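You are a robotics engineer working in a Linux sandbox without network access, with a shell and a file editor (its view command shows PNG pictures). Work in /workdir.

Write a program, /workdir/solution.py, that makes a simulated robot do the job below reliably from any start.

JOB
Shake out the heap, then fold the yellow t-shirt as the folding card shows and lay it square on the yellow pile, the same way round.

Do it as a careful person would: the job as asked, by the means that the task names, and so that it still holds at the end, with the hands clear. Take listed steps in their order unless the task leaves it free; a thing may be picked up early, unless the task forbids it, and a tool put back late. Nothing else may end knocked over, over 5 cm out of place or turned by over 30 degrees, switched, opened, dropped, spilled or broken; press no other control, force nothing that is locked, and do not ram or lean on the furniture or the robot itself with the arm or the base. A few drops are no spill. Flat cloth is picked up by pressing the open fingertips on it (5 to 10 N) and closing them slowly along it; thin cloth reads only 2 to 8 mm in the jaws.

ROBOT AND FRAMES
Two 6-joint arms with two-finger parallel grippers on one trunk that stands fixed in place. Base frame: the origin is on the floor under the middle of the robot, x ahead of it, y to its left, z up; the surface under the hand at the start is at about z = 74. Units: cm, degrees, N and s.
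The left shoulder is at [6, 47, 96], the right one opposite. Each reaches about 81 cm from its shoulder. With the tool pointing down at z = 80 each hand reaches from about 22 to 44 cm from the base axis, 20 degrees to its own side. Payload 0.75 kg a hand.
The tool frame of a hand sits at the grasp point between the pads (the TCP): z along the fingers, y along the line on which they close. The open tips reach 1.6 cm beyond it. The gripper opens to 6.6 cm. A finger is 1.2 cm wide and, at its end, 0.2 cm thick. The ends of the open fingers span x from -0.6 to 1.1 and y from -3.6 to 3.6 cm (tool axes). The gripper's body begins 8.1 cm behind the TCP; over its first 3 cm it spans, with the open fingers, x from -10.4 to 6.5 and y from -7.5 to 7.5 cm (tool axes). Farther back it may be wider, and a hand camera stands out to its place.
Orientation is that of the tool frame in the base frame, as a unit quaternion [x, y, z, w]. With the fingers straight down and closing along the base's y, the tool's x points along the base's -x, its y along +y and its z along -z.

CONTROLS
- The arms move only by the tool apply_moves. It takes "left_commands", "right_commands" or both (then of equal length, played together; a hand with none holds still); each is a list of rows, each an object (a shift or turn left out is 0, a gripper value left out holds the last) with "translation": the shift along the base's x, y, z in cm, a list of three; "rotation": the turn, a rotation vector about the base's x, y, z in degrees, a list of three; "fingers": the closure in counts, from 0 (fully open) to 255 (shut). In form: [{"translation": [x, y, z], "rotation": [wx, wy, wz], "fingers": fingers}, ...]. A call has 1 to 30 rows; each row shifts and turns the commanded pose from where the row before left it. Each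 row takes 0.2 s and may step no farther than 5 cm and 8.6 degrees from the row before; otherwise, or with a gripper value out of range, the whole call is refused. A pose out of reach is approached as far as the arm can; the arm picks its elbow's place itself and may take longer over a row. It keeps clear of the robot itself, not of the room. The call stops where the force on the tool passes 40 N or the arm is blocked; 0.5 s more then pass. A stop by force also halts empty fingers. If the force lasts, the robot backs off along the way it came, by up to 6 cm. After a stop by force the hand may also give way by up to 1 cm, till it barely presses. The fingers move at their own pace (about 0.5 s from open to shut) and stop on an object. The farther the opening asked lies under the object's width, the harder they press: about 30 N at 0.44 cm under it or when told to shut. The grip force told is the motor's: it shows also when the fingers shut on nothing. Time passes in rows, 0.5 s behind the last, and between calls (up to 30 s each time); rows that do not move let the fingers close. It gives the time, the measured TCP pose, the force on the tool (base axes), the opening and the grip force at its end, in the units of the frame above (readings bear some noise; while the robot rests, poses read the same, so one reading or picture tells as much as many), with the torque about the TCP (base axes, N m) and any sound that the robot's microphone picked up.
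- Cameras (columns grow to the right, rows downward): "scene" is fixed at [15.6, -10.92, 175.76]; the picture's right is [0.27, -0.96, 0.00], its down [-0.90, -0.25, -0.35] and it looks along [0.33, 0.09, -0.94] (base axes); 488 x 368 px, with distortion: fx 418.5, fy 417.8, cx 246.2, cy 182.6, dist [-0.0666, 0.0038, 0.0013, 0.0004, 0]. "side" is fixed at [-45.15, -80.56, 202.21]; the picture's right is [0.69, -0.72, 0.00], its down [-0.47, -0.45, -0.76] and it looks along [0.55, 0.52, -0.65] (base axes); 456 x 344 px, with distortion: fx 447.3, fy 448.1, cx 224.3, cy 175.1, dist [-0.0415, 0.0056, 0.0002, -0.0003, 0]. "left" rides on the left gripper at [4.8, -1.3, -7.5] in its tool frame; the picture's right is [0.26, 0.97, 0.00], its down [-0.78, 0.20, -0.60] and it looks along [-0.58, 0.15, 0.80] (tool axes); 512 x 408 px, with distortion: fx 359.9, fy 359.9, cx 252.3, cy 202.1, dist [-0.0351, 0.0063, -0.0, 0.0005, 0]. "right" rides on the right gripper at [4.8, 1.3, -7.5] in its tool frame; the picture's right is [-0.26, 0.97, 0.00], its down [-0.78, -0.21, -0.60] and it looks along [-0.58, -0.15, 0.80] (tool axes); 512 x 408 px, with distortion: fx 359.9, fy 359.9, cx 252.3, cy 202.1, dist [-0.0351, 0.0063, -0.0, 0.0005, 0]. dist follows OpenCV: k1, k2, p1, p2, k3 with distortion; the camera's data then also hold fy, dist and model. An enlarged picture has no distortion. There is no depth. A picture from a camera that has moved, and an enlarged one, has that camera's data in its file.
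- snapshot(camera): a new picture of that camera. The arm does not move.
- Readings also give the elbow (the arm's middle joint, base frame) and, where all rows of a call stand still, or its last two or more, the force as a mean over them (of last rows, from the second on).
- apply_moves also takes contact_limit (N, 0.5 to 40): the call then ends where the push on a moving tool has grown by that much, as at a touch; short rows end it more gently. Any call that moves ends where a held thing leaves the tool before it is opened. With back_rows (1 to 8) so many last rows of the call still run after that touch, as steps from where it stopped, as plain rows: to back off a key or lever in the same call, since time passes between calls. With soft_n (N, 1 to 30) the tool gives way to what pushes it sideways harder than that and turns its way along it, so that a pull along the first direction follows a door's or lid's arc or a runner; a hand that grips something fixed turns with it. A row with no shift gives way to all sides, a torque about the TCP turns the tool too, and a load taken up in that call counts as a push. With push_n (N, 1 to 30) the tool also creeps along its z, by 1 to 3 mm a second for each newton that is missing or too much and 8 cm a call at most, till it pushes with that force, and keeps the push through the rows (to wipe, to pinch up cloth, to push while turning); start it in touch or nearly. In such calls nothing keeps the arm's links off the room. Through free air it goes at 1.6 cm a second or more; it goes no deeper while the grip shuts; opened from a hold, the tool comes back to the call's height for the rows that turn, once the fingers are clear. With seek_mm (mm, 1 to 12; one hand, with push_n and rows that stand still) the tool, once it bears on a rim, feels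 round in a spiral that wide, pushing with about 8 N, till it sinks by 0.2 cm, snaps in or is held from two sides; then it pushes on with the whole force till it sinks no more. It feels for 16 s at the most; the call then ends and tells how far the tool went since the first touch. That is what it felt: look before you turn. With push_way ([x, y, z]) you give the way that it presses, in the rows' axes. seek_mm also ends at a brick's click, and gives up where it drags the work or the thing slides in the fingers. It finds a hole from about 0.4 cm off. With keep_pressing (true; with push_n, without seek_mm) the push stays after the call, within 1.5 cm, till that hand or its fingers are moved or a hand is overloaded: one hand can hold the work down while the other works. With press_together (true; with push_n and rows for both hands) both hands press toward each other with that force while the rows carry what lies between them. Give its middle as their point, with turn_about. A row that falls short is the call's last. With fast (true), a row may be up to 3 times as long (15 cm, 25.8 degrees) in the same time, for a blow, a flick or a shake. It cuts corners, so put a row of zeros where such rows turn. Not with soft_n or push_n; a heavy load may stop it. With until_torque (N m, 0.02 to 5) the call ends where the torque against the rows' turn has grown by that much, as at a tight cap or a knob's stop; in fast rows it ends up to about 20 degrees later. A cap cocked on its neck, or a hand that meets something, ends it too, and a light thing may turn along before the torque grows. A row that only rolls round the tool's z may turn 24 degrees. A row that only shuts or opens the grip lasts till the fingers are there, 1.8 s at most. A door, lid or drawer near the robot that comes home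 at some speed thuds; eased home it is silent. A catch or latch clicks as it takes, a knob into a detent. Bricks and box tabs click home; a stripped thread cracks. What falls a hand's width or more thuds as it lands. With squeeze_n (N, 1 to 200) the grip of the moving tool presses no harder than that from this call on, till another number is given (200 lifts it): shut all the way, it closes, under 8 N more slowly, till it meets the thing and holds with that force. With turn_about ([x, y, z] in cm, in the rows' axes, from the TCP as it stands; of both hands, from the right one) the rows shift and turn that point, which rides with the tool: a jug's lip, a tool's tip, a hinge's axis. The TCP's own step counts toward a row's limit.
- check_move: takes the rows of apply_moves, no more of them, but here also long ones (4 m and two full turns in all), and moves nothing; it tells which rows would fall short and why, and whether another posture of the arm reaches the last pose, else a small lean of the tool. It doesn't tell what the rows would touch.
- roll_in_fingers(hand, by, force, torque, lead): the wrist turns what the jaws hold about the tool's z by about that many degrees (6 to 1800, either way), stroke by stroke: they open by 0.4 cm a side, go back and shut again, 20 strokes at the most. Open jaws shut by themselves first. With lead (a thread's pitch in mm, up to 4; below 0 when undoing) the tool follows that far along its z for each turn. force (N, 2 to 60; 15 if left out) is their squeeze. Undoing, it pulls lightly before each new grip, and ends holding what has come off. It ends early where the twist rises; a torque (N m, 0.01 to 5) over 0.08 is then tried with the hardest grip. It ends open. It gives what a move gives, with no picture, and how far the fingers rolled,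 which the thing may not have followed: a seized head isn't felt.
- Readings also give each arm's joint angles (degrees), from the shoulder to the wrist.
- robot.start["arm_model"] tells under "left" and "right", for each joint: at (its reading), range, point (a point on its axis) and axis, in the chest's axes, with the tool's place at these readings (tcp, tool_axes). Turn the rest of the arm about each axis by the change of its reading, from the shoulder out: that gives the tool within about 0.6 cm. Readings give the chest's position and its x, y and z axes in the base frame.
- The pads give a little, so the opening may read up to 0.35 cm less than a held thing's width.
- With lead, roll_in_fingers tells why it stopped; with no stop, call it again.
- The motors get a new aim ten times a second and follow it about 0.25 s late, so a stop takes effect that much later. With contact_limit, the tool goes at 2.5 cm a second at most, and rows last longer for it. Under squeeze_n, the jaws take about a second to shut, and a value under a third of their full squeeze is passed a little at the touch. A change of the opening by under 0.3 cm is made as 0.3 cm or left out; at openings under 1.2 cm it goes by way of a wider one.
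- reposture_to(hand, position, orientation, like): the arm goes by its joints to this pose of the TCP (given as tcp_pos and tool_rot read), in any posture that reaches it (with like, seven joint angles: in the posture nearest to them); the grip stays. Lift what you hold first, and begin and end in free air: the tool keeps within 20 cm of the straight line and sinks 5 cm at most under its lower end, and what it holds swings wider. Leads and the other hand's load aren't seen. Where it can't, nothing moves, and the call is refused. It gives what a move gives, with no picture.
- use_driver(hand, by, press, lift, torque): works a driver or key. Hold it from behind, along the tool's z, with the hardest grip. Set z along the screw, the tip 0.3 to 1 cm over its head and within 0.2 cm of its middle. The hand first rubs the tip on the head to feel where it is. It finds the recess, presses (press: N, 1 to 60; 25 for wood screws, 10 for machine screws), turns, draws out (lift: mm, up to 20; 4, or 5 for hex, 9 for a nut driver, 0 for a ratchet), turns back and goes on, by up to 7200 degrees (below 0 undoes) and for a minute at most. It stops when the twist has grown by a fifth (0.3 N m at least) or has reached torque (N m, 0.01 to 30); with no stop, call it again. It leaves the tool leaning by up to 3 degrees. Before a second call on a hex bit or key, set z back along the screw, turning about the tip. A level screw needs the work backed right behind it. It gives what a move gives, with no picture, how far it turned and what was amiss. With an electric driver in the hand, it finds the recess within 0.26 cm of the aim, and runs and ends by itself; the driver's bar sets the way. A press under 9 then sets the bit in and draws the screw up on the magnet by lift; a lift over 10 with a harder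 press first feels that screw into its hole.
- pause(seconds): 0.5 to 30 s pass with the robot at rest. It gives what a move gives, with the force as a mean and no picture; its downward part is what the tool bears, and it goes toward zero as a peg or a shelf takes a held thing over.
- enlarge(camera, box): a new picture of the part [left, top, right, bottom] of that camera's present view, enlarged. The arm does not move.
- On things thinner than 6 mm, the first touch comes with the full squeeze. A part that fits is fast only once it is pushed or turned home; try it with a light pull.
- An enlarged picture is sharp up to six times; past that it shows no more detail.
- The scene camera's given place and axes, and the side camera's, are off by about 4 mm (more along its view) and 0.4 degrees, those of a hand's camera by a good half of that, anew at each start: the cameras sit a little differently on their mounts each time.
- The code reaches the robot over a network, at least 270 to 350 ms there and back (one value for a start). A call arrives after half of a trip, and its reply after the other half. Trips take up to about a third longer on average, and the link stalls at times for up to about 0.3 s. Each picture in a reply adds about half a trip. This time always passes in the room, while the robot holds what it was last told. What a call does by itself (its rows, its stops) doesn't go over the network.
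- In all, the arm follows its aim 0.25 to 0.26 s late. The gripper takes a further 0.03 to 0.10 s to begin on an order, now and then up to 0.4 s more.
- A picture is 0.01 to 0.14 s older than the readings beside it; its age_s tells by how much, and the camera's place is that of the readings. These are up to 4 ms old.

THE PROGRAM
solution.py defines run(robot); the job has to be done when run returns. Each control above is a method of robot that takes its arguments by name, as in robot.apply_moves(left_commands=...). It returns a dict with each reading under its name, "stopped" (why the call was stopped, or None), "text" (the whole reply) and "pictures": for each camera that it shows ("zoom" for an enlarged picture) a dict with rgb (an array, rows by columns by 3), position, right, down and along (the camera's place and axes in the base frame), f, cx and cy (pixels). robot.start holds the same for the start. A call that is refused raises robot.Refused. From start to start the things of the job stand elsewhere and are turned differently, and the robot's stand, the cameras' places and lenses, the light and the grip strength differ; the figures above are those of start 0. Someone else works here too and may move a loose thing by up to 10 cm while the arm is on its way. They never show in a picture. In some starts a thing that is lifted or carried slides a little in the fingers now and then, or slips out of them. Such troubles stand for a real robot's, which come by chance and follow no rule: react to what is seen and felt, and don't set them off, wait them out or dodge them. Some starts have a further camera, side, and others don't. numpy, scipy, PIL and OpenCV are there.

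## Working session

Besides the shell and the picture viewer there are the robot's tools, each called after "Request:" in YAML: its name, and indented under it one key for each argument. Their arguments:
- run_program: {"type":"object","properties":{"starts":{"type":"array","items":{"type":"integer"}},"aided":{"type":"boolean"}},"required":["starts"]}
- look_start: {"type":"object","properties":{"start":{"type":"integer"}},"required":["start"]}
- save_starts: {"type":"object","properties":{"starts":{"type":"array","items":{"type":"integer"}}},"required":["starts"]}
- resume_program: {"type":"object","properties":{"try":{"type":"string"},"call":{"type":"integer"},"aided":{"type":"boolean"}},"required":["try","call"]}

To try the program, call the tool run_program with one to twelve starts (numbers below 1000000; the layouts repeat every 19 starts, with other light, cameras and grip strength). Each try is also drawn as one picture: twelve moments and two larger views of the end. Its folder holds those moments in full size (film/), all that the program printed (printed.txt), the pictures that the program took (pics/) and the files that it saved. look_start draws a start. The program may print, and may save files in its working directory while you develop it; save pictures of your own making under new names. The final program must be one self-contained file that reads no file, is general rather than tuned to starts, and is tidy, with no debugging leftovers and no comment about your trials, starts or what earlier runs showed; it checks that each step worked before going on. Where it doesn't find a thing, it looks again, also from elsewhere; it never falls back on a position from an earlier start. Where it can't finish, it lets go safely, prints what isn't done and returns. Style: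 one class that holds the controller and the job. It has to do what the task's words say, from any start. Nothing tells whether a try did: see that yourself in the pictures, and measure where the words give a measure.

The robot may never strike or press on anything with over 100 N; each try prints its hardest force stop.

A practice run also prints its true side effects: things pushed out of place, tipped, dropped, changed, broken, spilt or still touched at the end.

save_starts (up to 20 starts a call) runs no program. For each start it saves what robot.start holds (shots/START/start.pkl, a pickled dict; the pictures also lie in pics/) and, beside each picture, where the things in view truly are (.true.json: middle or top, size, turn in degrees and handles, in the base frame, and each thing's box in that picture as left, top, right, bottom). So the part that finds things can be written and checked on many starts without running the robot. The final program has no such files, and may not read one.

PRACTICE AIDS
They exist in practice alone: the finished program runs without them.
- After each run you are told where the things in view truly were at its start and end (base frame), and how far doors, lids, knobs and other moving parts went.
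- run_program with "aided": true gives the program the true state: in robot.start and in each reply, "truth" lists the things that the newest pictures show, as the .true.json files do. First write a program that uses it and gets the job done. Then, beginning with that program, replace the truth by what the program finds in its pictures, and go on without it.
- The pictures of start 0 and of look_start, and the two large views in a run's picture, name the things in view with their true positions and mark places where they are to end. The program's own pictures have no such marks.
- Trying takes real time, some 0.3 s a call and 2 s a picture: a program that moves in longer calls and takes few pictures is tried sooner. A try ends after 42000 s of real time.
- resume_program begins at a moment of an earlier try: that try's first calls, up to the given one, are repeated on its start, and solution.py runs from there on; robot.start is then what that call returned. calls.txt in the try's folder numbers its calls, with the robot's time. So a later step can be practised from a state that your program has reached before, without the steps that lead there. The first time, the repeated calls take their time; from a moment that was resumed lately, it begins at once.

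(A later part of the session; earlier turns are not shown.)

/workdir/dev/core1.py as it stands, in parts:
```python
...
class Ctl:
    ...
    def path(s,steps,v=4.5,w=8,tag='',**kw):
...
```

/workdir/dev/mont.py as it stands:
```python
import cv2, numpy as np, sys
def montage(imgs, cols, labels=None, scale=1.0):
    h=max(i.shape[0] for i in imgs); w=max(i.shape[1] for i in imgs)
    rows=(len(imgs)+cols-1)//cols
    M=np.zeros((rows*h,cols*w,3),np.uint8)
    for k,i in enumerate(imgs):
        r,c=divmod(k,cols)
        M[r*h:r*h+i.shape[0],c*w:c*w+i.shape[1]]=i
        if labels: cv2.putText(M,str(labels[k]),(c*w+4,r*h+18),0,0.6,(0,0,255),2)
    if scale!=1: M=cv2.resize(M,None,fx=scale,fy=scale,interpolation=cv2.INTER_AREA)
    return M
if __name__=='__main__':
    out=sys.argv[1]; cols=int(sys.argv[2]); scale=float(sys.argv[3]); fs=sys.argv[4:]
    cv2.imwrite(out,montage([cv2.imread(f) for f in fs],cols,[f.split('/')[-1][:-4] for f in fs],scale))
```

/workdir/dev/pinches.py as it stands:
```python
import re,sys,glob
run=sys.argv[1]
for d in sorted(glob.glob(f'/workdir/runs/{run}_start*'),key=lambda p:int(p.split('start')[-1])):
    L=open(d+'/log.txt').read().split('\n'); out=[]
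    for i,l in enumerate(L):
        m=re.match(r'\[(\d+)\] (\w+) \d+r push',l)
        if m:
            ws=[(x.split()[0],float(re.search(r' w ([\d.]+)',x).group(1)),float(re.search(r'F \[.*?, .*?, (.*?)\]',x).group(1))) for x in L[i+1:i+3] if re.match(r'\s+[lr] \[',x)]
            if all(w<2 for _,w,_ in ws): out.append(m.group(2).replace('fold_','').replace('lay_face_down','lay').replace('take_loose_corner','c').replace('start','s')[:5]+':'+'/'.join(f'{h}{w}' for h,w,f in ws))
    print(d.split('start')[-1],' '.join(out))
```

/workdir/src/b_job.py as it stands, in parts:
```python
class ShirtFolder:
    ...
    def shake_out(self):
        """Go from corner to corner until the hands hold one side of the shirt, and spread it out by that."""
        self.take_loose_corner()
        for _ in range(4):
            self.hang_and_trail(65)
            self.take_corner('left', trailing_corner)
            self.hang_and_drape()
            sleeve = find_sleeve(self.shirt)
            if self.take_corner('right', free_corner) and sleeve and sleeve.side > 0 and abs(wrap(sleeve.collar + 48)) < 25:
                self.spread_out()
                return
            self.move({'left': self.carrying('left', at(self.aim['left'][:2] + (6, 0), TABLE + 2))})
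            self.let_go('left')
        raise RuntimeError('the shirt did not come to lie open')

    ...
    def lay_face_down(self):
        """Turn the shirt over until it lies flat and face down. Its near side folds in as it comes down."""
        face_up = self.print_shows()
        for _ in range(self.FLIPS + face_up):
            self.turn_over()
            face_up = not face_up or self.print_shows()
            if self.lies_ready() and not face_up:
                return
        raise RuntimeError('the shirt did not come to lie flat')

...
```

Request:
run_program:
  starts: [19,29,33,34,37,23,30,25,26,31,24,21]
  aided: true

```text
start 19: the program ran to its end; ended at 442 s after 184 calls; force stops 0; side effects: none; picture: runs/041_start19/film.png
truly, at the start (base frame, cm): yellow t-shirt middle [40.8, -9.1, 77.5], its own corners (two of the hem, then the upper outer ends) [[42.4, -15.5, 74.1], [38.4, -9.7, 74.1], [43.3, 1.2, 74.1], [45.0, -7.3, 74.1]], the middle of its top edge [43.2, -7.9, 81.6], 17% lying open; folded yellow t-shirt middle [40.5, 24.6, 77.1], turned -85.0 degrees; folded yellow t-shirt middle [41.7, 25.4, 75.0], turned -88.0 degrees; folding card middle [73.0, 14.4, 88.5], turned -95.0 degrees; azurite box middle [42.7, -52.6, 75.7], turned -83.0 degrees
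truly, at the end (base frame, cm): yellow t-shirt middle [38.2, -13.2, 73.7], its own corners (two of the hem, then the upper outer ends) [[53.8, 7.6, 75.0], [25.8, 3.7, 75.8], [22.4, -25.0, 61.5], [63.5, -18.3, 74.1]], the middle of its top edge [39.1, -32.2, 74.2], 71% lying open; amethyst box middle [33.5, -62.8, 75.7], turned -85.0 degrees; malachite box middle [33.5, -52.6, 75.7], turned -96.0 degrees; brown carton left bottom flap middle [35.0, -78.5, 74.8], turned to 0.0 degrees (shut 90.0, open 0.0); pyrite box middle [42.7, -62.8, 75.7], turned -93.0 degrees; brown carton front bottom flap middle [34.6, -82.0, 74.2], turned to 0.0 degrees (shut 90.0, open 0.0); azurite box middle [42.7, -52.6, 75.7], turned -83.0 degrees; brown carton left wall middle [43.0, -78.5, 74.8], turned to 2.0 degrees (shut 90.0, open 0.0); brown carton middle [43.0, -82.0, 74.2], turned -90.0 degrees
truly, parts that move: brown carton left wall turns from 90 (shut) to 0 (open) degrees: 2 at the start, 2 to 2 on the way, 2 at the end; brown carton left top flap turns from 90 (shut) to 0 (open) degrees: 0 at the start, 0 to 0 on the way, 0 at the end; brown carton left bottom flap turns from 90 (shut) to 0 (open) degrees: 0 at the start, 0 to 0 on the way, 0 at the end; brown carton front bottom flap turns from 90 (shut) to 0 (open) degrees: 0 at the start, 0 to 0 on the way, 0 at the end

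start 29: the program ran to its end; ended at 366 s after 174 calls; force stops 0; side effects: club pile was pushed out of place; club pile is still touched; club tee is still touched; picture: runs/041_start29/film.png
truly, at the start (base frame, cm): yellow t-shirt middle [38.4, -1.9, 77.5], its own corners (two of the hem, then the upper outer ends) [[41.9, -7.3, 74.1], [36.3, -3.2, 74.1], [37.5, 8.7, 74.1], [41.8, 1.2, 74.1]], the middle of its top edge [40.3, 0.1, 81.6], 17% lying open; folded yellow t-shirt middle [46.0, 30.7, 77.1], turned -66.0 degrees; folded yellow t-shirt middle [46.7, 31.6, 75.0], turned -68.0 degrees; azurite box middle [37.7, -47.6, 75.7], turned -83.0 degrees; malachite box middle [28.5, -47.6, 75.7], turned -96.0 degrees; folding card middle [77.6, 14.0, 88.5], turned -84.0 degrees; label feeder middle [53.6, -53.0, 77.7], turned -90.0 degrees
truly, at the end (base frame, cm): yellow t-shirt middle [47.6, 29.6, 79.5], its own corners (two of the hem, then the upper outer ends) [[57.7, 33.1, 78.8], [60.7, 24.3, 79.4], [47.4, 31.5, 78.8], [48.7, 26.9, 79.5]], the middle of its top edge [58.0, 30.9, 79.2], 25% lying open; folded yellow t-shirt middle [49.6, 26.6, 77.1], turned -75.0 degrees; folded yellow t-shirt middle [49.3, 27.1, 75.0], turned -78.0 degrees; folding card middle [77.6, 14.0, 88.5], turned -84.0 degrees; amethyst box middle [28.5, -57.8, 75.7], turned -85.0 degrees; brown carton left bottom flap middle [30.0, -73.5, 74.8], turned to 0.0 degrees (shut 90.0, open 0.0); brown carton front bottom flap middle [29.6, -77.0, 74.2], turned to 0.0 degrees (shut 90.0, open 0.0); pyrite box middle [37.7, -57.8, 75.7], turned -93.0 degrees; brown carton left wall middle [38.0, -73.5, 74.8], turned to 2.0 degrees (shut 90.0,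 open 0.0); malachite box middle [28.5, -47.6, 75.7], turned -96.0 degrees; brown carton middle [38.0, -77.0, 74.2], turned -90.0 degrees; azurite box middle [37.7, -47.6, 75.7], turned -83.0 degrees; brown carton back bottom flap middle [29.7, -91.0, 75.1], turned to 0.0 degrees (shut 90.0, open 0.0)
truly, parts that move: brown carton left top flap turns from 90 (shut) to 0 (open) degrees: 0 at the start, 0 to 0 on the way, 0 at the end; brown carton front top flap turns from 90 (shut) to 0 (open) degrees: 0 at the start, 0 to 0 on the way, 0 at the end; brown carton left bottom flap turns from 90 (shut) to 0 (open) degrees: 0 at the start, 0 to 0 on the way, 0 at the end; brown carton front bottom flap turns from 90 (shut) to 0 (open) degrees: 0 at the start, 0 to 0 on the way, 0 at the end; brown carton left wall turns from 90 (shut) to 0 (open) degrees: 2 at the start, 2 to 2 on the way, 2 at the end; brown carton back bottom flap turns from 90 (shut) to 0 (open) degrees: 0 at the start, 0 to 0 on the way, 0 at the end

start 33: the program ran to its end; ended at 358 s after 170 calls; force stops 0; side effects: none; picture: runs/041_start33/film.png
truly, at the start (base frame, cm): yellow t-shirt middle [48.4, -2.7, 77.5], its own corners (two of the hem, then the upper outer ends) [[52.3, -7.9, 74.1], [46.4, -4.1, 74.1], [46.8, 7.8, 74.1], [51.5, 0.6, 74.1]], the middle of its top edge [50.1, -0.6, 81.6], 17% lying open; folded yellow t-shirt middle [46.1, 20.3, 77.1], turned -83.0 degrees; folded yellow t-shirt middle [47.3, 21.4, 75.0], turned -85.0 degrees; malachite box middle [38.5, -57.6, 75.7], turned -96.0 degrees; azurite box middle [47.7, -57.6, 75.7], turned -83.0 degrees; amethyst box middle [38.5, -67.8, 75.7], turned -85.0 degrees; pyrite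 box middle [47.7, -67.8, 75.7], turned -93.0 degrees; label feeder middle [63.6, -63.0, 77.7], turned -90.0 degrees
truly, at the end (base frame, cm): yellow t-shirt middle [38.4, 24.1, 80.3], its own corners (two of the hem, then the upper outer ends) [[47.4, 23.8, 78.3], [46.7, 13.6, 78.7], [40.1, 24.3, 79.4], [40.0, 21.2, 80.1]], the middle of its top edge [35.8, 19.4, 83.3], 22% lying open; amethyst box middle [38.5, -67.8, 75.7], turned -85.0 degrees; malachite box middle [38.5, -57.6, 75.7], turned -96.0 degrees; brown carton left bottom flap middle [40.0, -83.5, 74.8], turned to 0.0 degrees (shut 90.0, open 0.0); pyrite box middle [47.7, -67.8, 75.7], turned -93.0 degrees; azurite box middle [47.7, -57.6, 75.7], turned -83.0 degrees; brown carton front bottom flap middle [39.6, -87.0, 74.2], turned to 0.0 degrees (shut 90.0, open 0.0); brown carton left wall middle [48.0, -83.5, 74.8], turned to 2.0 degrees (shut 90.0, open 0.0)
truly, parts that move: brown carton left bottom flap turns from 90 (shut) to 0 (open) degrees: 0 at the start, 0 to 0 on the way, 0 at the end; brown carton front bottom flap turns from 90 (shut) to 0 (open) degrees: 0 at the start, 0 to 0 on the way, 0 at the end; brown carton left wall turns from 90 (shut) to 0 (open) degrees: 2 at the start, 2 to 2 on the way, 2 at the end; brown carton left top flap turns from 90 (shut) to 0 (open) degrees: 0 at the start, 0 to 0 on the way, 0 at the end

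start 34: the program ran to its end; ended at 316 s after 155 calls; force stops 0; side effects: none; picture: runs/041_start34/film.png
truly, at the start (base frame, cm): yellow t-shirt middle [42.9, -1.1, 77.5], its own corners (two of the hem, then the upper outer ends) [[46.5, -6.6, 74.1], [40.9, -2.5, 74.1], [41.9, 9.4, 74.1], [46.2, 2.0, 74.1]], the middle of its top edge [44.8, 0.9, 81.6], 17% lying open; folded yellow t-shirt middle [38.7, 27.8, 77.1], turned -84.0 degrees; folded yellow t-shirt middle [40.0, 28.6, 75.0], turned -87.0 degrees
truly, at the end (base frame, cm): yellow t-shirt middle [36.6, 27.4, 79.4], its own corners (two of the hem, then the upper outer ends) [[46.1, 31.4, 78.8], [49.5, 24.6, 79.4], [39.0, 30.1, 78.6], [33.4, 25.0, 79.1]], the middle of its top edge [47.7, 29.8, 78.8], 28% lying open; amethyst box middle [28.5, -57.8, 75.7], turned -85.0 degrees; brown carton left bottom flap middle [30.0, -73.5, 74.8], turned to 0.0 degrees (shut 90.0, open 0.0); brown carton front bottom flap middle [29.6, -77.0, 74.2], turned to 0.0 degrees (shut 90.0, open 0.0); pyrite box middle [37.7, -57.8, 75.7], turned -93.0 degrees; malachite box middle [28.5, -47.6, 75.7], turned -96.0 degrees; brown carton left wall middle [38.0, -73.5, 74.8], turned to 2.0 degrees (shut 90.0, open 0.0); brown carton middle [38.0, -77.0, 74.2], turned -90.0 degrees; azurite box middle [37.7, -47.6, 75.7], turned -83.0 degrees; brown carton back bottom flap middle [29.7, -91.0, 75.1], turned to 0.0 degrees (shut 90.0, open 0.0); brown carton left top flap middle [46.0, -73.5, 74.8], turned to 0.0 degrees (shut 90.0, open 0.0); brown carton front top flap middle [46.4, -77.0, 74.2], turned to 0.0 degrees (shut 90.0, open 0.0); brown carton back wall middle [38.0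, -91.0, 75.1], turned to 178.0 degrees (shut 90.0, open 0.0)
truly, parts that move: brown carton left bottom flap turns from 90 (shut) to 0 (open) degrees: 0 at the start, 0 to 0 on the way, 0 at the end; brown carton front bottom flap turns from 90 (shut) to 0 (open) degrees: 0 at the start, 0 to 0 on the way, 0 at the end; brown carton left wall turns from 90 (shut) to 0 (open) degrees: 2 at the start, 2 to 2 on the way, 2 at the end; brown carton back bottom flap turns from 90 (shut) to 0 (open) degrees: 0 at the start, 0 to 0 on the way, 0 at the end; brown carton left top flap turns from 90 (shut) to 0 (open) degrees: 0 at the start, 0 to 0 on the way, 0 at the end; brown carton back wall turns from 90 (shut) to 0 (open) degrees: 178 at the start, 178 to 178 on the way, 178 at the end; brown carton front top flap turns from 90 (shut) to 0 (open) degrees: 0 at the start, 0 to 0 on the way, 0 at the end

start 37: the program ran to its end; ended at 476 s after 212 calls; force stops 0; side effects: none; picture: runs/041_start37/film.png
truly, at the start (base frame, cm): yellow t-shirt middle [39.7, 5.2, 77.5], its own corners (two of the hem, then the upper outer ends) [[42.9, -0.4, 74.1], [37.6, 4.0, 74.1], [39.4, 15.9, 74.1], [43.2, 8.1, 74.1]], the middle of its top edge [41.7, 7.1, 81.6], 17% lying open; folded yellow t-shirt middle [47.5, 33.4, 77.1], turned -112.0 degrees; folded yellow t-shirt middle [48.5, 33.7, 75.0], turned -115.0 degrees; malachite box middle [33.5, -42.6, 75.7], turned -96.0 degrees; azurite box middle [42.7, -42.6, 75.7], turned -83.0 degrees; folding card middle [77.1, 22.8, 88.5], turned -94.0 degrees
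truly, at the end (base frame, cm): yellow t-shirt middle [45.3, 33.8, 79.5], its own corners (two of the hem, then the upper outer ends) [[56.3, 34.9, 78.8], [54.7, 23.2, 79.4], [46.9, 34.1, 78.7], [43.6, 31.4, 79.6]], the middle of its top edge [56.1, 29.0, 78.9], 26% lying open; brown carton left bottom flap middle [35.0, -68.5, 74.8], turned to 0.0 degrees (shut 90.0, open 0.0); amethyst box middle [33.5, -52.8, 75.7], turned -85.0 degrees; brown carton front bottom flap middle [34.6, -72.0, 74.2], turned to 0.0 degrees (shut 90.0, open 0.0); brown carton left wall middle [43.0, -68.5, 74.8], turned to 2.0 degrees (shut 90.0, open 0.0); pyrite box middle [42.7, -52.8, 75.7], turned -93.0 degrees; malachite box middle [33.5, -42.6, 75.7], turned -96.0 degrees; brown carton middle [43.0, -72.0, 74.2], turned -90.0 degrees; brown carton back bottom flap middle [34.6, -86.0, 75.1], turned to 0.0 degrees (shut 90.0, open 0.0); azurite box middle [42.7, -42.6, 75.7], turned -83.0 degrees; brown carton left top flap middle [51.0, -68.5, 74.8], turned to 0.0 degrees (shut 90.0, open 0.0); brown carton back wall middle [43.0, -86.0, 75.1], turned to 178.0 degrees (shut 90.0, open 0.0); brown carton front top flap middle [51.4, -72.0, 74.2], turned to 0.0 degrees (shut 90.0, open 0.0)
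truly, parts that move: brown carton left bottom flap turns from 90 (shut) to 0 (open) degrees: 0 at the start, 0 to 0 on the way, 0 at the end; brown carton front bottom flap turns from 90 (shut) to 0 (open) degrees: 0 at the start, 0 to 0 on the way, 0 at the end; brown carton left wall turns from 90 (shut) to 0 (open) degrees: 2 at the start, 2 to 2 on the way, 2 at the end; brown carton back bottom flap turns from 90 (shut) to 0 (open) degrees: 0 at the start, 0 to 0 on the way, 0 at the end; brown carton back wall turns from 90 (shut) to 0 (open) degrees: 178 at the start, 178 to 178 on the way, 178 at the end; brown carton left top flap turns from 90 (shut) to 0 (open) degrees: 0 at the start, 0 to 0 on the way, 0 at the end; brown carton front top flap turns from 90 (shut) to 0 (open) degrees: 0 at the start, 0 to 0 on the way, 0 at the end

start 23: the program ran to its end; ended at 459 s after 199 calls; force stops 0; side effects: club pile was pushed out of place; club tee is still touched; picture: runs/041_start23/film.png
truly, at the start (base frame, cm): yellow t-shirt middle [39.3, -1.8, 77.5], its own corners (two of the hem, then the upper outer ends) [[40.6, -8.1, 74.1], [36.9, -2.3, 74.1], [42.3, 8.4, 74.1], [43.6, -0.1, 74.1]], the middle of its top edge [41.7, -0.6, 81.6], 17% lying open; folded yellow t-shirt middle [37.4, 36.3, 77.1], turned -85.0 degrees; folded yellow t-shirt middle [38.6, 37.1, 75.0], turned -87.0 degrees; folding card middle [67.6, 3.1, 88.5], turned -74.0 degrees; malachite box middle [28.5, -47.6, 75.7], turned -96.0 degrees; azurite box middle [37.7, -47.6, 75.7], turned -83.0 degrees
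truly, at the end (base frame, cm): yellow t-shirt middle [27.2, -14.4, 75.3], its own corners (two of the hem, then the upper outer ends) [[39.9, -3.7, 74.1], [31.2, 14.2, 75.0], [38.4, -13.1, 74.3], [27.7, -33.8, 74.1]], the middle of its top edge [28.3, -26.3, 75.9], 39% lying open; folding card middle [68.7, 3.2, 88.5], turned -75.0 degrees; folded yellow t-shirt middle [37.2, 26.5, 77.1], turned -95.0 degrees; folded yellow t-shirt middle [38.1, 26.3, 75.0], turned -98.0 degrees; azurite box middle [37.7, -47.6, 75.7], turned -83.0 degrees; malachite box middle [28.5, -47.6, 75.7], turned -96.0 degrees
truly, parts that move: brown carton left bottom flap turns from 90 (shut) to 0 (open) degrees: 0 at the start, 0 to 0 on the way, 0 at the end; brown carton front bottom flap turns from 90 (shut) to 0 (open) degrees: 0 at the start, 0 to 0 on the way, 0 at the end; brown carton left wall turns from 90 (shut) to 0 (open) degrees: 2 at the start, 2 to 2 on the way, 2 at the end; brown carton back bottom flap turns from 90 (shut) to 0 (open) degrees: 0 at the start, 0 to 0 on the way, 0 at the end; brown carton left top flap turns from 90 (shut) to 0 (open) degrees: 0 at the start, 0 to 0 on the way, 0 at the end; brown carton front top flap turns from 90 (shut) to 0 (open) degrees: 0 at the start, 0 to 0 on the way, 0 at the end; brown carton back wall turns from 90 (shut) to 0 (open) degrees: 178 at the start, 178 to 178 on the way, 178 at the end

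start 30: the program ran to its end; ended at 570 s after 251 calls; force stops 0; side effects: none; picture: runs/041_start30/film.png
truly, at the start (base frame, cm): yellow t-shirt middle [46.3, -10.3, 77.5], its own corners (two of the hem, then the upper outer ends) [[48.3, -16.5, 74.1], [44.0, -11.0, 74.1], [48.2, 0.2, 74.1], [50.4, -8.1, 74.1]], the middle of its top edge [48.6, -8.8, 81.6], 17% lying open; folded yellow t-shirt middle [44.8, 21.5, 77.1], turned -81.0 degrees; folded yellow t-shirt middle [46.0, 22.7, 75.0], turned -84.0 degrees; malachite box middle [33.5, -62.6, 75.7], turned -96.0 degrees; azurite box middle [42.7, -62.6, 75.7], turned -83.0 degrees; folding card middle [76.3, 7.4, 88.5], turned -70.0 degrees
truly, at the end (base frame, cm): yellow t-shirt middle [40.9, 21.6, 79.7], its own corners (two of the hem, then the upper outer ends) [[49.0, 22.4, 79.4], [53.3, 20.0, 79.7], [42.0, 24.9, 79.0], [42.0, 17.7, 81.0]], the middle of its top edge [47.0, 22.4, 83.9], 24% lying open; malachite box middle [33.5, -62.6, 75.7], turned -96.0 degrees; amethyst box middle [33.5, -72.8, 75.7], turned -85.0 degrees; azurite box middle [42.7, -62.6, 75.7], turned -83.0 degrees; pyrite box middle [42.7, -72.8, 75.7], turned -93.0 degrees; brown carton left bottom flap middle [35.0, -88.5, 74.8], turned to 0.0 degrees (shut 90.0, open 0.0); brown carton front bottom flap middle [34.6, -92.0, 74.2], turned to 0.0 degrees (shut 90.0, open 0.0)
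truly, parts that move: brown carton left bottom flap turns from 90 (shut) to 0 (open) degrees: 0 at the start, 0 to 0 on the way, 0 at the end; brown carton front bottom flap turns from 90 (shut) to 0 (open) degrees: 0 at the start, 0 to 0 on the way, 0 at the end; brown carton left wall turns from 90 (shut) to 0 (open) degrees: 2 at the start, 2 to 2 on the way, 2 at the end

start 25: the program ran to its end; ended at 459 s after 188 calls; force stops 0; side effects: club tee is still touched; picture: runs/041_start25/film.png
truly, at the start (base frame, cm): yellow t-shirt middle [47.6, -6.5, 77.5], its own corners (two of the hem, then the upper outer ends) [[52.2, -11.0, 74.1], [45.9, -8.2, 74.1], [44.4, 3.7, 74.1], [50.2, -2.7, 74.1]], the middle of its top edge [49.0, -4.1, 81.6], 17% lying open; folded yellow t-shirt middle [43.3, 25.6, 77.1], turned -87.0 degrees; folded yellow t-shirt middle [44.3, 26.1, 75.0], turned -90.0 degrees; malachite box middle [33.5, -52.6, 75.7], turned -96.0 degrees; azurite box middle [42.7, -52.6, 75.7], turned -83.0 degrees
truly, at the end (base frame, cm): yellow t-shirt middle [35.8, -17.3, 74.9], its own corners (two of the hem, then the upper outer ends) [[33.4, -40.2, 74.3], [44.7, -23.4, 75.5], [35.0, 10.1, 76.2], [54.8, -29.9, 74.4]], the middle of its top edge [46.9, -4.4, 74.3], 51% lying open; azurite box middle [42.7, -52.6, 75.7], turned -83.0 degrees; label feeder middle [58.6, -58.0, 77.7], turned -90.0 degrees; malachite box middle [33.5, -52.6, 75.7], turned -96.0 degrees; pyrite box middle [42.7, -62.8, 75.7], turned -93.0 degrees; amethyst box middle [33.5, -62.8, 75.7], turned -85.0 degrees; folding card middle [78.5, 2.0, 88.5], turned -105.0 degrees
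truly, parts that move: brown carton left bottom flap turns from 90 (shut) to 0 (open) degrees: 0 at the start, 0 to 0 on the way, 0 at the end; brown carton left wall turns from 90 (shut) to 0 (open) degrees: 2 at the start, 2 to 2 on the way, 2 at the end; brown carton left top flap turns from 90 (shut) to 0 (open) degrees: 0 at the start, 0 to 0 on the way, 0 at the end; brown carton back bottom flap turns from 90 (shut) to 0 (open) degrees: 0 at the start, 0 to 0 on the way, 0 at the end

start 26: the program ran to its end; ended at 489 s after 207 calls; force stops 0; side effects: club pile was pushed out of place; club tee is still touched; picture: runs/041_start26/film.png
truly, at the start (base frame, cm): yellow t-shirt middle [44.1, 7.4, 77.5], its own corners (two of the hem, then the upper outer ends) [[46.2, 1.2, 74.1], [41.8, 6.6, 74.1], [45.7, 17.9, 74.1], [48.1, 9.6, 74.1]], the middle of its top edge [46.4, 8.8, 81.6], 17% lying open; folded yellow t-shirt middle [52.7, 39.7, 77.1], turned -100.0 degrees; folded yellow t-shirt middle [53.7, 39.2, 75.0], turned -102.0 degrees; malachite box middle [38.5, -37.6, 75.7], turned -96.0 degrees; azurite box middle [47.7, -37.6, 75.7], turned -83.0 degrees
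truly, at the end (base frame, cm): yellow t-shirt middle [38.3, -8.2, 75.3], its own corners (two of the hem, then the upper outer ends) [[51.8, -21.9, 74.3], [34.8, -34.6, 74.2], [46.4, -10.6, 75.0], [45.1, 7.6, 74.2]], the middle of its top edge [39.1, 11.3, 74.8], 39% lying open; folded yellow t-shirt middle [42.9, 29.3, 75.0], turned -114.0 degrees; folded yellow t-shirt middle [41.5, 29.6, 77.1], turned -112.0 degrees; malachite box middle [38.5, -37.6, 75.7], turned -96.0 degrees; azurite box middle [47.7, -37.6, 75.7], turned -83.0 degrees; amethyst box middle [38.5, -47.8, 75.7], turned -85.0 degrees; pyrite box middle [47.7, -47.8, 75.7], turned -93.0 degrees; label feeder middle [63.6, -43.0, 77.7], turned -90.0 degrees
truly, parts that move: brown carton left bottom flap turns from 90 (shut) to 0 (open) degrees: 0 at the start, 0 to 0 on the way, 0 at the end; brown carton left wall turns from 90 (shut) to 0 (open) degrees: 2 at the start, 2 to 2 on the way, 2 at the end; brown carton back wall turns from 90 (shut) to 0 (open) degrees: 178 at the start, 178 to 178 on the way, 178 at the end; brown carton left top flap turns from 90 (shut) to 0 (open) degrees: 0 at the start, 0 to 0 on the way, 0 at the end; brown carton front top flap turns from 90 (shut) to 0 (open) degrees: 0 at the start, 0 to 0 on the way, 0 at the end

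start 31: the program ran to its end; ended at 630 s after 249 calls; force stops 0; side effects: club tee is still touched; picture: runs/041_start31/film.png
truly, at the start (base frame, cm): yellow t-shirt middle [43.2, 12.0, 77.5], its own corners (two of the hem, then the upper outer ends) [[46.9, 6.6, 74.1], [41.2, 10.6, 74.1], [42.0, 22.5, 74.1], [46.5, 15.2, 74.1]], the middle of its top edge [45.0, 14.0, 81.6], 17% lying open; folded yellow t-shirt middle [39.4, 39.2, 77.1], turned -90.0 degrees; folded yellow t-shirt middle [40.3, 39.5, 75.0], turned -93.0 degrees; malachite box middle [28.5, -37.6, 75.7], turned -96.0 degrees; azurite box middle [37.7, -37.6, 75.7], turned -83.0 degrees
truly, at the end (base frame, cm): yellow t-shirt middle [37.6, 3.5, 76.6], its own corners (two of the hem, then the upper outer ends) [[36.3, 12.1, 74.4], [34.1, 23.1, 74.2], [38.9, 7.1, 75.2], [37.7, -7.5, 74.1]], the middle of its top edge [43.7, 1.9, 75.6], 22% lying open; folded yellow t-shirt middle [39.4, 39.2, 77.1], turned -90.0 degrees; folded yellow t-shirt middle [40.3, 39.5, 75.0], turned -93.0 degrees; azurite box middle [37.7, -37.6, 75.7], turned -83.0 degrees; malachite box middle [28.5, -37.6, 75.7], turned -96.0 degrees; folding card middle [71.1, 28.1, 88.5], turned -97.0 degrees; label feeder middle [53.6, -43.0, 77.7], turned -90.0 degrees; pyrite box middle [37.7, -47.8, 75.7], turned -93.0 degrees; amethyst box middle [28.5, -47.8, 75.7], turned -85.0 degrees
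truly, parts that move: brown carton left bottom flap turns from 90 (shut) to 0 (open) degrees: 0 at the start, 0 to 0 on the way, 0 at the end; brown carton front bottom flap turns from 90 (shut) to 0 (open) degrees: 0 at the start, 0 to 0 on the way, 0 at the end; brown carton left wall turns from 90 (shut) to 0 (open) degrees: 2 at the start, 2 to 2 on the way, 2 at the end; brown carton back bottom flap turns from 90 (shut) to 0 (open) degrees: 0 at the start, 0 to 0 on the way, 0 at the end; brown carton back wall turns from 90 (shut) to 0 (open) degrees: 178 at the start, 178 to 178 on the way, 178 at the end; brown carton left top flap turns from 90 (shut) to 0 (open) degrees: 0 at the start, 0 to 0 on the way, 0 at the end; brown carton back top flap turns from 90 (shut) to 0 (open) degrees: 0 at the start, 0 to 0 on the way, 0 at the end

start 24: the program ran to its end; ended at 646 s after 265 calls; force stops 0; side effects: club tee is still touched; picture: runs/041_start24/film.png
truly, at the start (base frame, cm): yellow t-shirt middle [41.0, 1.0, 77.5], its own corners (two of the hem, then the upper outer ends) [[45.1, -4.0, 74.1], [39.1, -0.5, 74.1], [38.9, 11.5, 74.1], [44.0, 4.5, 74.1]], the middle of its top edge [42.6, 3.2, 81.6], 17% lying open; folded yellow t-shirt middle [46.2, 42.4, 77.1], turned -90.0 degrees; folded yellow t-shirt middle [47.1, 42.8, 75.0], turned -92.0 degrees; malachite box middle [33.5, -42.6, 75.7], turned -96.0 degrees; azurite box middle [42.7, -42.6, 75.7], turned -83.0 degrees
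truly, at the end (base frame, cm): yellow t-shirt middle [34.1, -3.7, 75.3], its own corners (two of the hem, then the upper outer ends) [[51.6, -21.2, 74.6], [50.2, 12.2, 74.2], [31.4, 18.2, 76.4], [33.1, -29.7, 74.1]], the middle of its top edge [33.2, -5.1, 74.7], 51% lying open; folded yellow t-shirt middle [46.2, 42.4, 77.1], turned -90.0 degrees; folded yellow t-shirt middle [47.1, 42.8, 75.0], turned -92.0 degrees; folding card middle [79.0, 29.4, 88.5], turned -98.0 degrees
truly, parts that move: brown carton left bottom flap turns from 90 (shut) to 0 (open) degrees: 0 at the start, 0 to 0 on the way, 0 at the end; brown carton left wall turns from 90 (shut) to 0 (open) degrees: 2 at the start, 2 to 2 on the way, 2 at the end; brown carton back bottom flap turns from 90 (shut) to 0 (open) degrees: 0 at the start, 0 to 0 on the way, 0 at the end; brown carton back wall turns from 90 (shut) to 0 (open) degrees: 178 at the start, 178 to 178 on the way, 178 at the end; brown carton left top flap turns from 90 (shut) to 0 (open) degrees: 0 at the start, 0 to 0 on the way, 0 at the end; brown carton front bottom flap turns from 90 (shut) to 0 (open) degrees: 0 at the start, 0 to 0 on the way, 0 at the end; brown carton front top flap turns from 90 (shut) to 0 (open) degrees: 0 at the start, 0 to 0 on the way, 0 at the end

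start 21: the program ran to its end; ended at 329 s after 156 calls; force stops 0; side effects: none; picture: runs/041_start21/film.png
truly, at the start (base frame, cm): yellow t-shirt middle [42.2, -2.9, 77.5], its own corners (two of the hem, then the upper outer ends) [[42.4, -9.4, 74.1], [39.8, -3.0, 74.1], [46.9, 6.6, 74.1], [46.7, -2.0, 74.1]], the middle of its top edge [44.8, -2.2, 81.6], 17% lying open; folded yellow t-shirt middle [51.1, 27.2, 77.1], turned -73.0 degrees; folded yellow t-shirt middle [52.0, 28.5, 75.0], turned -75.0 degrees
truly, at the end (base frame, cm): yellow t-shirt middle [49.4, 26.7, 79.5], its own corners (two of the hem, then the upper outer ends) [[58.2, 31.5, 78.9], [62.2, 20.3, 80.4], [50.2, 27.9, 79.6], [50.8, 20.9, 80.1]], the middle of its top edge [61.3, 28.8, 78.5], 26% lying open; amethyst box middle [33.5, -62.8, 75.7], turned -85.0 degrees; malachite box middle [33.5, -52.6, 75.7], turned -96.0 degrees; brown carton left bottom flap middle [35.0, -78.5, 74.8], turned to 0.0 degrees (shut 90.0, open 0.0); pyrite box middle [42.7, -62.8, 75.7], turned -93.0 degrees; brown carton front bottom flap middle [34.6, -82.0, 74.2], turned to 0.0 degrees (shut 90.0, open 0.0); azurite box middle [42.7, -52.6, 75.7], turned -83.0 degrees; brown carton left wall middle [43.0, -78.5, 74.8], turned to 2.0 degrees (shut 90.0, open 0.0)
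truly, parts that move: brown carton left bottom flap turns from 90 (shut) to 0 (open) degrees: 0 at the start, 0 to 0 on the way, 0 at the end; brown carton front bottom flap turns from 90 (shut) to 0 (open) degrees: 0 at the start, 0 to 0 on the way, 0 at the end; brown carton left wall turns from 90 (shut) to 0 (open) degrees: 2 at the start, 2 to 2 on the way, 2 at the end; brown carton left top flap turns from 90 (shut) to 0 (open) degrees: 0 at the start, 0 to 0 on the way, 0 at the end; brown carton front top flap turns from 90 (shut) to 0 (open) degrees: 0 at the start, 0 to 0 on the way, 0 at the end
```

```bash
cd /workdir; python dev/pinches.py 041; for k in 19 29 33 34 37 23 30 25 26 31 24 21; do echo "## $k $(grep -E '^==|!!' runs/041_start$k/log.txt | sed -E 's/== ([a-z_]+) call [0-9]+ wall ([0-9]+).*/\1@\2/; s/take_loose_corner/loose/; s/hang_and_//; s/turn_over/flip/; s/fold_//' | grep -vE 'survey|calib|lay_face|make_room|EXPECT' | tr '\n' ' ')"; done
```

```text
19 c:r0.54 s:l0.54 s:r0.31 turn_:l0.31/r0.34 turn_:l0.24/r0.27 turn_:l0.2/r0.24 turn_:l0.37/r0.54 c:r0.31 s:l0.17 c:r0.31 s:l0.65 s:r0.31 s:l0.37 s:r0.34
21 c:r0.65 s:l0.24 s:r0.38 turn_:l0.4/r0.2 turn_:l0.2/r0.23 far_s:l0.36/r0.21 hem:l0.55/r0.55 stack:l0.82/r0.66
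23 c:r0.43 s:l0.43 s:r0.31 turn_:l0.35/r0.51 turn_:l0.16/r0.27 far_s:l0.2/r0.51 hem:l0.62/r0.2 hem:l0.7/r0.51 c:r0.47 s:l0.23 s:r0.31 s:l0.23 s:r0.31 s:l0.35 s:r0.31 s:l0.31 s:r0.51
24 c:r0.61 s:l0.27 s:r0.34 turn_:l0.37/r0.27 c:r0.34 s:l0.41 s:r0.31 turn_:l0.37/r0.37 turn_:l0.34/r0.24 turn_:l0.34/r0.27 turn_:l0.41/r0.24 turn_:l0.31/r0.41 c:l0.41 c:r0.48 s:l0.54 s:r0.34 s:l0.37 s:r0.31 s:l0.37 s:r0.37 s:l0.71
25 c:r0.41 s:l0.34 s:r0.54 turn_:l0.17/r0.41 c:r0.68 s:l0.48 s:r0.0 c:r0.37 s:l0.24 s:r0.0 s:r0.48 s:l0.54 s:r0.31 s:l0.2 s:r0.34 s:l0.37 s:r0.31
26 c:l0.76 c:r0.48 s:l0.3 s:r0.25 turn_:l0.3/r0.39 turn_:l0.46/r0.28 far_s:l0.35/r0.28 hem:l0.53/r0.28 c:r0.3 s:l0.53 s:r0.23 s:l0.39 s:r0.3 s:l0.28 s:r0.16 s:l0.69 s:r0.53
29 c:r0.63 s:l0.32 s:r0.36 turn_:l0.25/r0.18 turn_:l0.45/r0.25 far_s:l0.38/r0.34 hem:l0.38/r0.36 stack:l0.67/r0.86
30 c:r0.8 s:l0.32 c:r0.4 s:l0.32 s:r0.42 s:l0.24 s:r0.32 s:l0.76 s:r0.34 s:l0.32 s:r0.42 turn_:l0.18/r0.24 far_s:l0.34/r0.4 hem:l0.58/r0.4 stack:l0.28/r0.82 stack:l0.62/r0.84
31 c:l0.57 c:r0.45 s:l0.42 s:r0.41 s:l0.34 s:r0.36 turn_:l0.15/r0.31 turn_:l0.29/r0.2 turn_:l0.18/r0.27 turn_:l0.35/r0.34 turn_:l0.35/r0.27 turn_:l0.36/r0.34 c:r0.32 s:l0.42 s:r0.62 s:l0.62 s:r0.36 s:l0.56 s:r0.71 s:l0.36
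33 c:r0.56 s:l0.56 s:r0.31 turn_:l0.22/r0.25 turn_:l0.25/r0.31 far_s:l0.15/r0.4 far_s:l0.37/r0.31 hem:l0.47/r0.53 stack:l0.53/r0.43 stack:l0.9/r0.71
34 c:r0.71 s:l0.36 s:r0.46 turn_:l0.23/r0.21 turn_:l0.32/r0.25 far_s:l0.32/r0.36 hem:l0.38/r0.38 stack:l0.8/r0.84
37 c:r0.49 s:l0.32 s:r0.32 c:r0.32 s:l0.38 s:r0.32 turn_:l0.24/r0.24 turn_:l0.24/r0.38 turn_:l0.35/r0.24 turn_:l0.24/r0.28 far_s:l0.28/r0.38 hem:l0.53/r0.49 stack:l0.73/r0.73
## 19 loose@65 trail@119 drape@858 spread_out@1434 flip@1761 flip@2040 flip@2323 flip@2659 !! AGAIN the shirt did not come to lie flat give_up_grip@2923 loose@2926 trail@2974 drape@3241 !! AGAIN the shirt slipped from the fingers give_up_grip@3324 loose@3445 trail@3486 drape@3785 trail@4132 drape@4361 spread_out@4630 flip@4867 !! AGAIN the shirt does not lie open end@4868 
## 29 loose@63 trail@242 drape@706 spread_out@1405 flip@1718 flip@2080 far_side@2359 hem@2531 fetch_pile@2839 stack@2872 return_pile@3544 !! AGAIN a hand did not get where it was sent give_up_grip@3768 !! FAILED a move was stopped (stopped in row 5 (left hand): the held thing left the tool; the commanded pose is now the measured one) end@3822 
## 33 loose@70 trail@169 drape@774 spread_out@1368 flip@1693 flip@2005 far_side@2350 hem@2653 fetch_pile@2883 stack@2898 !! AGAIN a hand did not get where it was sent give_up_grip@3766 loose@3811 !! AGAIN the shirt is not to be seen give_up_grip@3814 loose@3817 !! AGAIN the shirt is not to be seen give_up_grip@3820 end@3825 
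## 34 loose@68 trail@278 drape@900 spread_out@1503 flip@1789 flip@2058 far_side@2331 hem@2500 fetch_pile@2742 stack@2749 return_pile@3355 end@3413 
## 37 loose@82 trail@205 drape@857 spread_out@1417 flip@1716 !! AGAIN the shirt does not lie open give_up_grip@1716 loose@1718 trail@1763 drape@2001 spread_out@2333 flip@2582 flip@2870 flip@3168 flip@3481 far_side@3753 hem@3897 fetch_pile@4090 stack@4099 return_pile@4703 end@4761 
## 23 loose@58 trail@157 drape@665 spread_out@1271 flip@1590 flip@1959 far_side@2217 hem@2389 fetch_pile@2748 stack@2756 !! AGAIN a part of the shirt is out of reach give_up_grip@2756 loose@2759 trail@2898 drape@3145 trail@3541 drape@3749 trail@4092 drape@4344 trail@4710 drape@4909 !! AGAIN the shirt did not come to lie open end@5289 
## 30 loose@74 trail@232 drape@646 !! AGAIN the shirt slipped from the fingers give_up_grip@831 loose@1049 trail@1170 drape@1521 trail@2066 drape@2309 trail@2719 drape@3012 trail@3439 drape@3694 spread_out@3970 flip@4165 far_side@4390 hem@4545 fetch_pile@4720 stack@4728 return_pile@5475 end@5609 
## 25 loose@63 trail@161 drape@687 spread_out@1383 flip@1707 flip@2017 !! AGAIN the shirt does not lie open give_up_grip@2017 loose@2019 trail@2125 drape@2471 !! AGAIN a hand did not get where it was sent give_up_grip@2810 loose@2863 trail@2926 drape@3179 trail@3873 drape@4081 trail@4563 drape@4764 trail@5082 drape@5349 !! AGAIN the shirt did not come to lie open end@5567 
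## 26 loose@67 trail@509 drape@1039 spread_out@1532 flip@1835 flip@2113 far_side@2433 hem@2597 fetch_pile@2903 !! AGAIN the pile is out of reach of the right hand give_up_grip@2924 loose@2926 trail@2967 drape@3258 trail@3640 drape@3906 trail@4261 drape@4455 trail@4811 drape@5029 !! AGAIN the shirt did not come to lie open end@5457 
## 31 loose@68 trail@461 drape@985 trail@1752 trail@1895 drape@2155 spread_out@2474 flip@2702 flip@3134 flip@3412 flip@3704 flip@3959 !! AGAIN the shirt does not lie open give_up_grip@4169 loose@4289 trail@4347 drape@4554 trail@4987 trail@5131 drape@5375 trail@5620 trail@5677 drape@5786 trail@6214 trail@6339 drape@6490 !! TIME UP end@6602 
## 24 loose@86 trail@275 drape@709 spread_out@1331 flip@1669 flip@1948 !! AGAIN the shirt does not lie open give_up_grip@1948 loose@1950 trail@1974 drape@2243 spread_out@2500 flip@2750 flip@3040 flip@3353 flip@3637 flip@3903 !! AGAIN the shirt did not come to lie flat give_up_grip@4144 loose@4147 trail@4408 drape@4657 trail@4945 drape@5161 trail@5470 drape@5572 trail@5772 drape@5951 !! AGAIN a hand did not get where it was sent end@6173 
## 21 loose@67 trail@270 drape@743 spread_out@1490 flip@1804 flip@2117 far_side@2401 hem@2571 fetch_pile@2820 stack@2832 return_pile@3449 end@3563 
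```

```bash
cd /workdir; cat > tmp/st.py <<'E'
import sys; sys.path.insert(0,'/workdir/dev')
from rev import *
run=sys.argv[1]; tags=sys.argv[2].split(','); ims=[];lab=[]; S=int(os.environ.get('S',260))
for k in map(int,sys.argv[3:]):
    for tag in tags:
        t,cam=tag.split(':') if ':' in tag else (tag,'scene')
        fs=sorted(glob.glob(f'/workdir/runs/{run}_start{k}/z_{t}*_{cam}.png'),key=lambda f:int(re.search(r'(\d+)_\w+.png',f).group(1)) if re.search(r'(\d+)_\w+.png',f) else 0)
        im=cv2.imread(fs[-1]) if fs else np.zeros((S,S,3),np.uint8)
        s=S/max(im.shape[:2]); im=cv2.resize(im,None,fx=s,fy=s,interpolation=cv2.INTER_AREA); o=np.zeros((S,S,3),np.uint8); o[:im.shape[0],:im.shape[1]]=im[:S,:S]
        ims.append(o); lab.append(f'{k} {tag}')
cv2.imwrite('/workdir/tmp/a.png',montage(ims,len(tags),lab,1))
E
python tmp/st.py 041 hem,hang:side,laid,stack,stack:side,pat 21 34 37 29 30 33; for k in 21 34 37 29 30 33; do echo "## $k $(grep variant runs/041_start$k/log.txt)"; grep -E '  ends|  at |TRUTH' runs/041_start$k/log.txt | sed -E "s/'name': //g; s/, \{'folded yellow t-shirt'.*//" | cut -c1-420; done
```

```text
## 21 variant {'HEMBITE': (3.1, 5.0), 'SHORT': 4.1}
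  ends [-13.5, 12.5] sides [-10.6, 10.3]
  ends [-13.3, 12.5] sides [-10.6, 10.4]
  ends [-13.3, 12.5] sides [-10.6, 10.4]
  at hang {'left': [7.9, -14.0, 101.6], 'right': [-8.2, -13.0, 99.4]} [0.48, 0.6]
  at laid {'left': [8.7, 6.2, 82.1], 'right': [-7.4, 6.1, 82.6]} [0.46, 0.6]
  TRUTH [{'yellow t-shirt', 'centre': [34.1, 25.3, 79.6], 'corners': [[21.9, 34.3, 79.5], [26.7, 14.7, 80.0], [45.7, 16.0, 79.7], [42.8, 37.1, 79.0]], 'top_z': 82.2, 'own_corners': [[43.5, 28.7, 78.9], [45.6, 17.1, 80.4], [35.0, 26.5, 79.5], [34.6, 19.5, 80.2]], 'lies_open': 0.26, 'neck': [46.2, 25.6, 78.5]}]
  TRUTH [{'yellow t-shirt', 'centre': [34.0, 25.3, 79.6], 'corners': [[21.8, 34.3, 79.3], [26.6, 14.9, 79.4], [45.8, 15.9, 79.7], [42.9, 37.1, 79.0]], 'top_z': 82.2, 'own_corners': [[43.5, 28.7, 78.9], [45.6, 17.1, 80.4], [35.0, 26.5, 79.5], [34.5, 19.4, 80.1]], 'lies_open': 0.26, 'neck': [46.1, 25.5, 78.5]}]
  TRUTH [{'yellow t-shirt', 'centre': [49.4, 26.7, 79.5], 'corners': [[35.8, 33.5, 79.0], [43.6, 15.2, 79.6], [62.5, 19.2, 79.7], [56.2, 39.7, 79.0]], 'top_z': 82.2, 'own_corners': [[58.2, 31.5, 78.9], [62.2, 20.3, 80.4], [50.2, 27.9, 79.6], [50.8, 20.9, 80.1]], 'lies_open': 0.26, 'neck': [61.3, 28.8, 78.5]}]
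## 34 variant {'HEMBITE': (3.1, 5.0), 'SHORT': 4.1}
  ends [-12.5, 12.4] sides [-10.0, 10.5]
  ends [-12.7, 12.4] sides [-10.0, 10.5]
  ends [-12.7, 12.4] sides [-10.0, 10.5]
  at hang {'left': [7.9, -14.3, 100.8], 'right': [-9.3, -13.4, 98.7]} [0.73, 0.76]
  at laid {'left': [8.5, 5.9, 82.0], 'right': [-8.2, 6.0, 82.4]} [0.76, 0.73]
  TRUTH [{'yellow t-shirt', 'centre': [37.6, 22.6, 79.4], 'corners': [[26.7, 32.7, 77.9], [28.6, 11.2, 78.7], [50.2, 13.8, 79.2], [48.4, 33.0, 79.4]], 'top_z': 81.7, 'own_corners': [[47.5, 25.4, 78.7], [50.0, 18.2, 79.5], [40.3, 25.0, 78.6], [34.1, 20.7, 79.1]], 'lies_open': 0.27, 'neck': [48.9, 23.5, 78.8]}]
  TRUTH [{'yellow t-shirt', 'centre': [37.6, 22.6, 79.4], 'corners': [[26.7, 32.7, 77.8], [28.3, 11.3, 78.2], [50.2, 13.8, 79.2], [48.4, 33.0, 79.4]], 'top_z': 81.7, 'own_corners': [[47.5, 25.4, 78.8], [50.0, 18.2, 79.5], [40.3, 25.0, 78.6], [34.1, 20.7, 79.1]], 'lies_open': 0.27, 'neck': [48.8, 23.6, 78.8]}]
  TRUTH [{'yellow t-shirt', 'centre': [36.6, 27.4, 79.4], 'corners': [[24.5, 36.0, 77.8], [28.8, 14.9, 78.2], [50.3, 20.1, 79.1], [46.1, 39.1, 79.4]], 'top_z': 81.7, 'own_corners': [[46.1, 31.4, 78.8], [49.5, 24.6, 79.4], [39.0, 30.1, 78.6], [33.4, 25.0, 79.1]], 'lies_open': 0.28, 'neck': [47.7, 29.8, 78.8]}]
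## 37 variant {'HEMBITE': (2.6, 4.2), 'SHORT': 4.7}
  ends [-12.5, 12.7] sides [-8.8, 10.8]
  ends [-12.5, 12.7] sides [-8.7, 10.8]
  ends [-12.5, 12.7] sides [-8.7, 10.8]
  at hang {'left': [7.5, -13.3, 100.7], 'right': [-9.0, -12.0, 99.9]} [0.66, 0.63]
  at laid {'left': [8.0, 5.9, 81.9], 'right': [-8.9, 6.1, 82.2]} [0.7, 0.63]
  TRUTH [{'yellow t-shirt', 'centre': [42.5, 26.8, 79.7], 'corners': [[29.4, 22.3, 79.2], [50.2, 13.1, 78.8], [56.1, 32.4, 79.4], [38.8, 40.0, 79.3]], 'top_z': 83.1, 'own_corners': [[53.5, 27.4, 78.8], [51.2, 15.7, 79.4], [44.0, 27.1, 78.7], [40.6, 24.5, 79.5]], 'lies_open': 0.26, 'neck': [52.9, 21.4, 79.0]}]
  TRUTH [{'yellow t-shirt', 'centre': [42.4, 26.9, 79.5], 'corners': [[29.2, 22.5, 78.4], [50.2, 13.1, 78.7], [56.1, 32.4, 79.3], [38.6, 40.1, 78.9]], 'top_z': 82.4, 'own_corners': [[53.5, 27.4, 78.8], [51.2, 15.7, 79.4], [44.0, 27.1, 78.7], [40.6, 24.6, 79.6]], 'lies_open': 0.27, 'neck': [52.9, 21.5, 78.9]}]
  TRUTH [{'yellow t-shirt', 'centre': [45.3, 33.8, 79.5], 'corners': [[32.4, 28.6, 78.5], [53.8, 20.5, 78.6], [58.7, 40.0, 79.3], [40.9, 46.8, 78.9]], 'top_z': 82.4, 'own_corners': [[56.3, 34.9, 78.8], [54.7, 23.2, 79.4], [46.9, 34.1, 78.7], [43.6, 31.4, 79.6]], 'lies_open': 0.26, 'neck': [56.1, 29.0, 78.9]}]
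## 29 variant {'HEMBITE': (3.1, 5.0), 'SHORT': 4.7}
  ends [-11.2, 12.8] sides [-8.2, 11.0]
  ends [-11.2, 12.8] sides [-8.2, 11.0]
  ends [-11.2, 12.8] sides [-8.2, 11.0]
  at hang {'left': [8.5, -12.8, 100.1], 'right': [-9.2, -13.2, 99.3]} [0.61, 0.49]
  at laid {'left': [9.2, 5.7, 81.7], 'right': [-7.9, 5.7, 82.2]} [0.63, 0.49]
  TRUTH [{'yellow t-shirt', 'centre': [39.1, 24.4, 79.6], 'corners': [[29.8, 14.8, 79.0], [49.8, 12.9, 79.9], [51.5, 33.5, 77.7], [29.2, 34.3, 79.0]], 'top_z': 82.2, 'own_corners': [[49.7, 25.7, 78.9], [50.4, 15.9, 79.4], [39.3, 26.5, 78.9], [39.6, 21.6, 79.5]], 'lies_open': 0.26, 'neck': [49.7, 23.2, 79.1]}]
  TRUTH [{'yellow t-shirt', 'centre': [39.0, 24.5, 79.5], 'corners': [[29.7, 14.8, 78.8], [49.8, 12.9, 79.9], [51.5, 33.5, 77.5], [29.1, 34.2, 77.9]], 'top_z': 82.0, 'own_corners': [[49.7, 25.7, 78.9], [50.4, 15.9, 79.4], [39.3, 26.5, 78.9], [39.5, 21.7, 79.5]], 'lies_open': 0.26, 'neck': [49.5, 23.4, 79.1]}]
## 30 variant {'HEMBITE': (2.6, 4.2), 'SHORT': 4.1}
  ends [-13.1, 11.8] sides [-9.6, 9.8]
  ends [-13.2, 11.8] sides [-9.6, 9.8]
  ends [-14.8, 10.1] sides [-9.7, 8.8]
  ends [-14.8, 10.1] sides [-9.7, 8.8]
  at hang {'left': [6.1, -13.8, 96.7], 'right': [-6.8, -13.3, 94.0]} [0.44, 0.76]
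  at laid {'left': [6.4, 1.4, 82.2], 'right': [-6.1, 0.8, 82.0]} [0.44, 0.76]
  TRUTH [{'yellow t-shirt', 'centre': [35.3, 24.9, 79.8], 'corners': [[25.1, 34.5, 79.0], [27.4, 13.8, 78.7], [48.3, 18.2, 79.3], [45.1, 34.1, 79.4]], 'top_z': 84.7, 'own_corners': [[43.5, 25.2, 79.4], [47.7, 22.8, 79.7], [36.6, 28.0, 79.0], [36.3, 21.1, 81.1]], 'lies_open': 0.24, 'neck': [41.2, 25.1, 84.2]}]
  TRUTH [{'yellow t-shirt', 'centre': [35.3, 24.9, 79.7], 'corners': [[24.9, 34.5, 78.5], [27.0, 14.0, 77.9], [48.4, 18.1, 79.3], [45.1, 34.1, 79.3]], 'top_z': 84.6, 'own_corners': [[43.5, 25.3, 79.5], [47.7, 22.7, 79.7], [36.6, 28.0, 79.0], [36.2, 21.0, 81.1]], 'lies_open': 0.24, 'neck': [41.3, 25.2, 84.1]}]
  TRUTH [{'yellow t-shirt', 'centre': [40.9, 21.6, 79.7], 'corners': [[29.7, 30.4, 78.9], [33.7, 10.2, 78.1], [54.1, 15.2, 79.2], [50.2, 31.4, 79.2]], 'top_z': 84.6, 'own_corners': [[49.0, 22.4, 79.4], [53.3, 20.0, 79.7], [42.0, 24.9, 79.0], [42.0, 17.7, 81.0]], 'lies_open': 0.24, 'neck': [47.0, 22.4, 83.9]}]
## 33 variant {'HEMBITE': (2.6, 4.2), 'SHORT': 4.1}
  ends [-14.5, 12.6] sides [-9.1, 10.1]
  ends [-14.5, 12.6] sides [-9.1, 10.1]
  ends [-16.1, 10.5] sides [-9.2, 9.6]
  ends [-16.1, 10.5] sides [-9.2, 9.6]
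  at hang {'left': [6.1, -14.6, 96.5], 'right': [-6.7, -13.8, 94.8]} [0.78, 0.65]
  at laid {'left': [6.3, 1.0, 81.8], 'right': [-6.1, 0.9, 82.1]} [0.74, 0.65]
  TRUTH [{'yellow t-shirt', 'centre': [38.4, 24.1, 80.3], 'corners': [[28.9, 17.4, 80.0], [47.0, 12.6, 79.0], [49.4, 30.7, 79.4], [31.1, 35.4, 79.0]], 'top_z': 86.0, 'own_corners': [[47.4, 23.8, 78.3], [46.7, 13.6, 78.7], [40.1, 24.3, 79.4], [40.0, 21.2, 80.1]], 'lies_open': 0.22, 'neck': [35.8, 19.4, 83.3]}]
```

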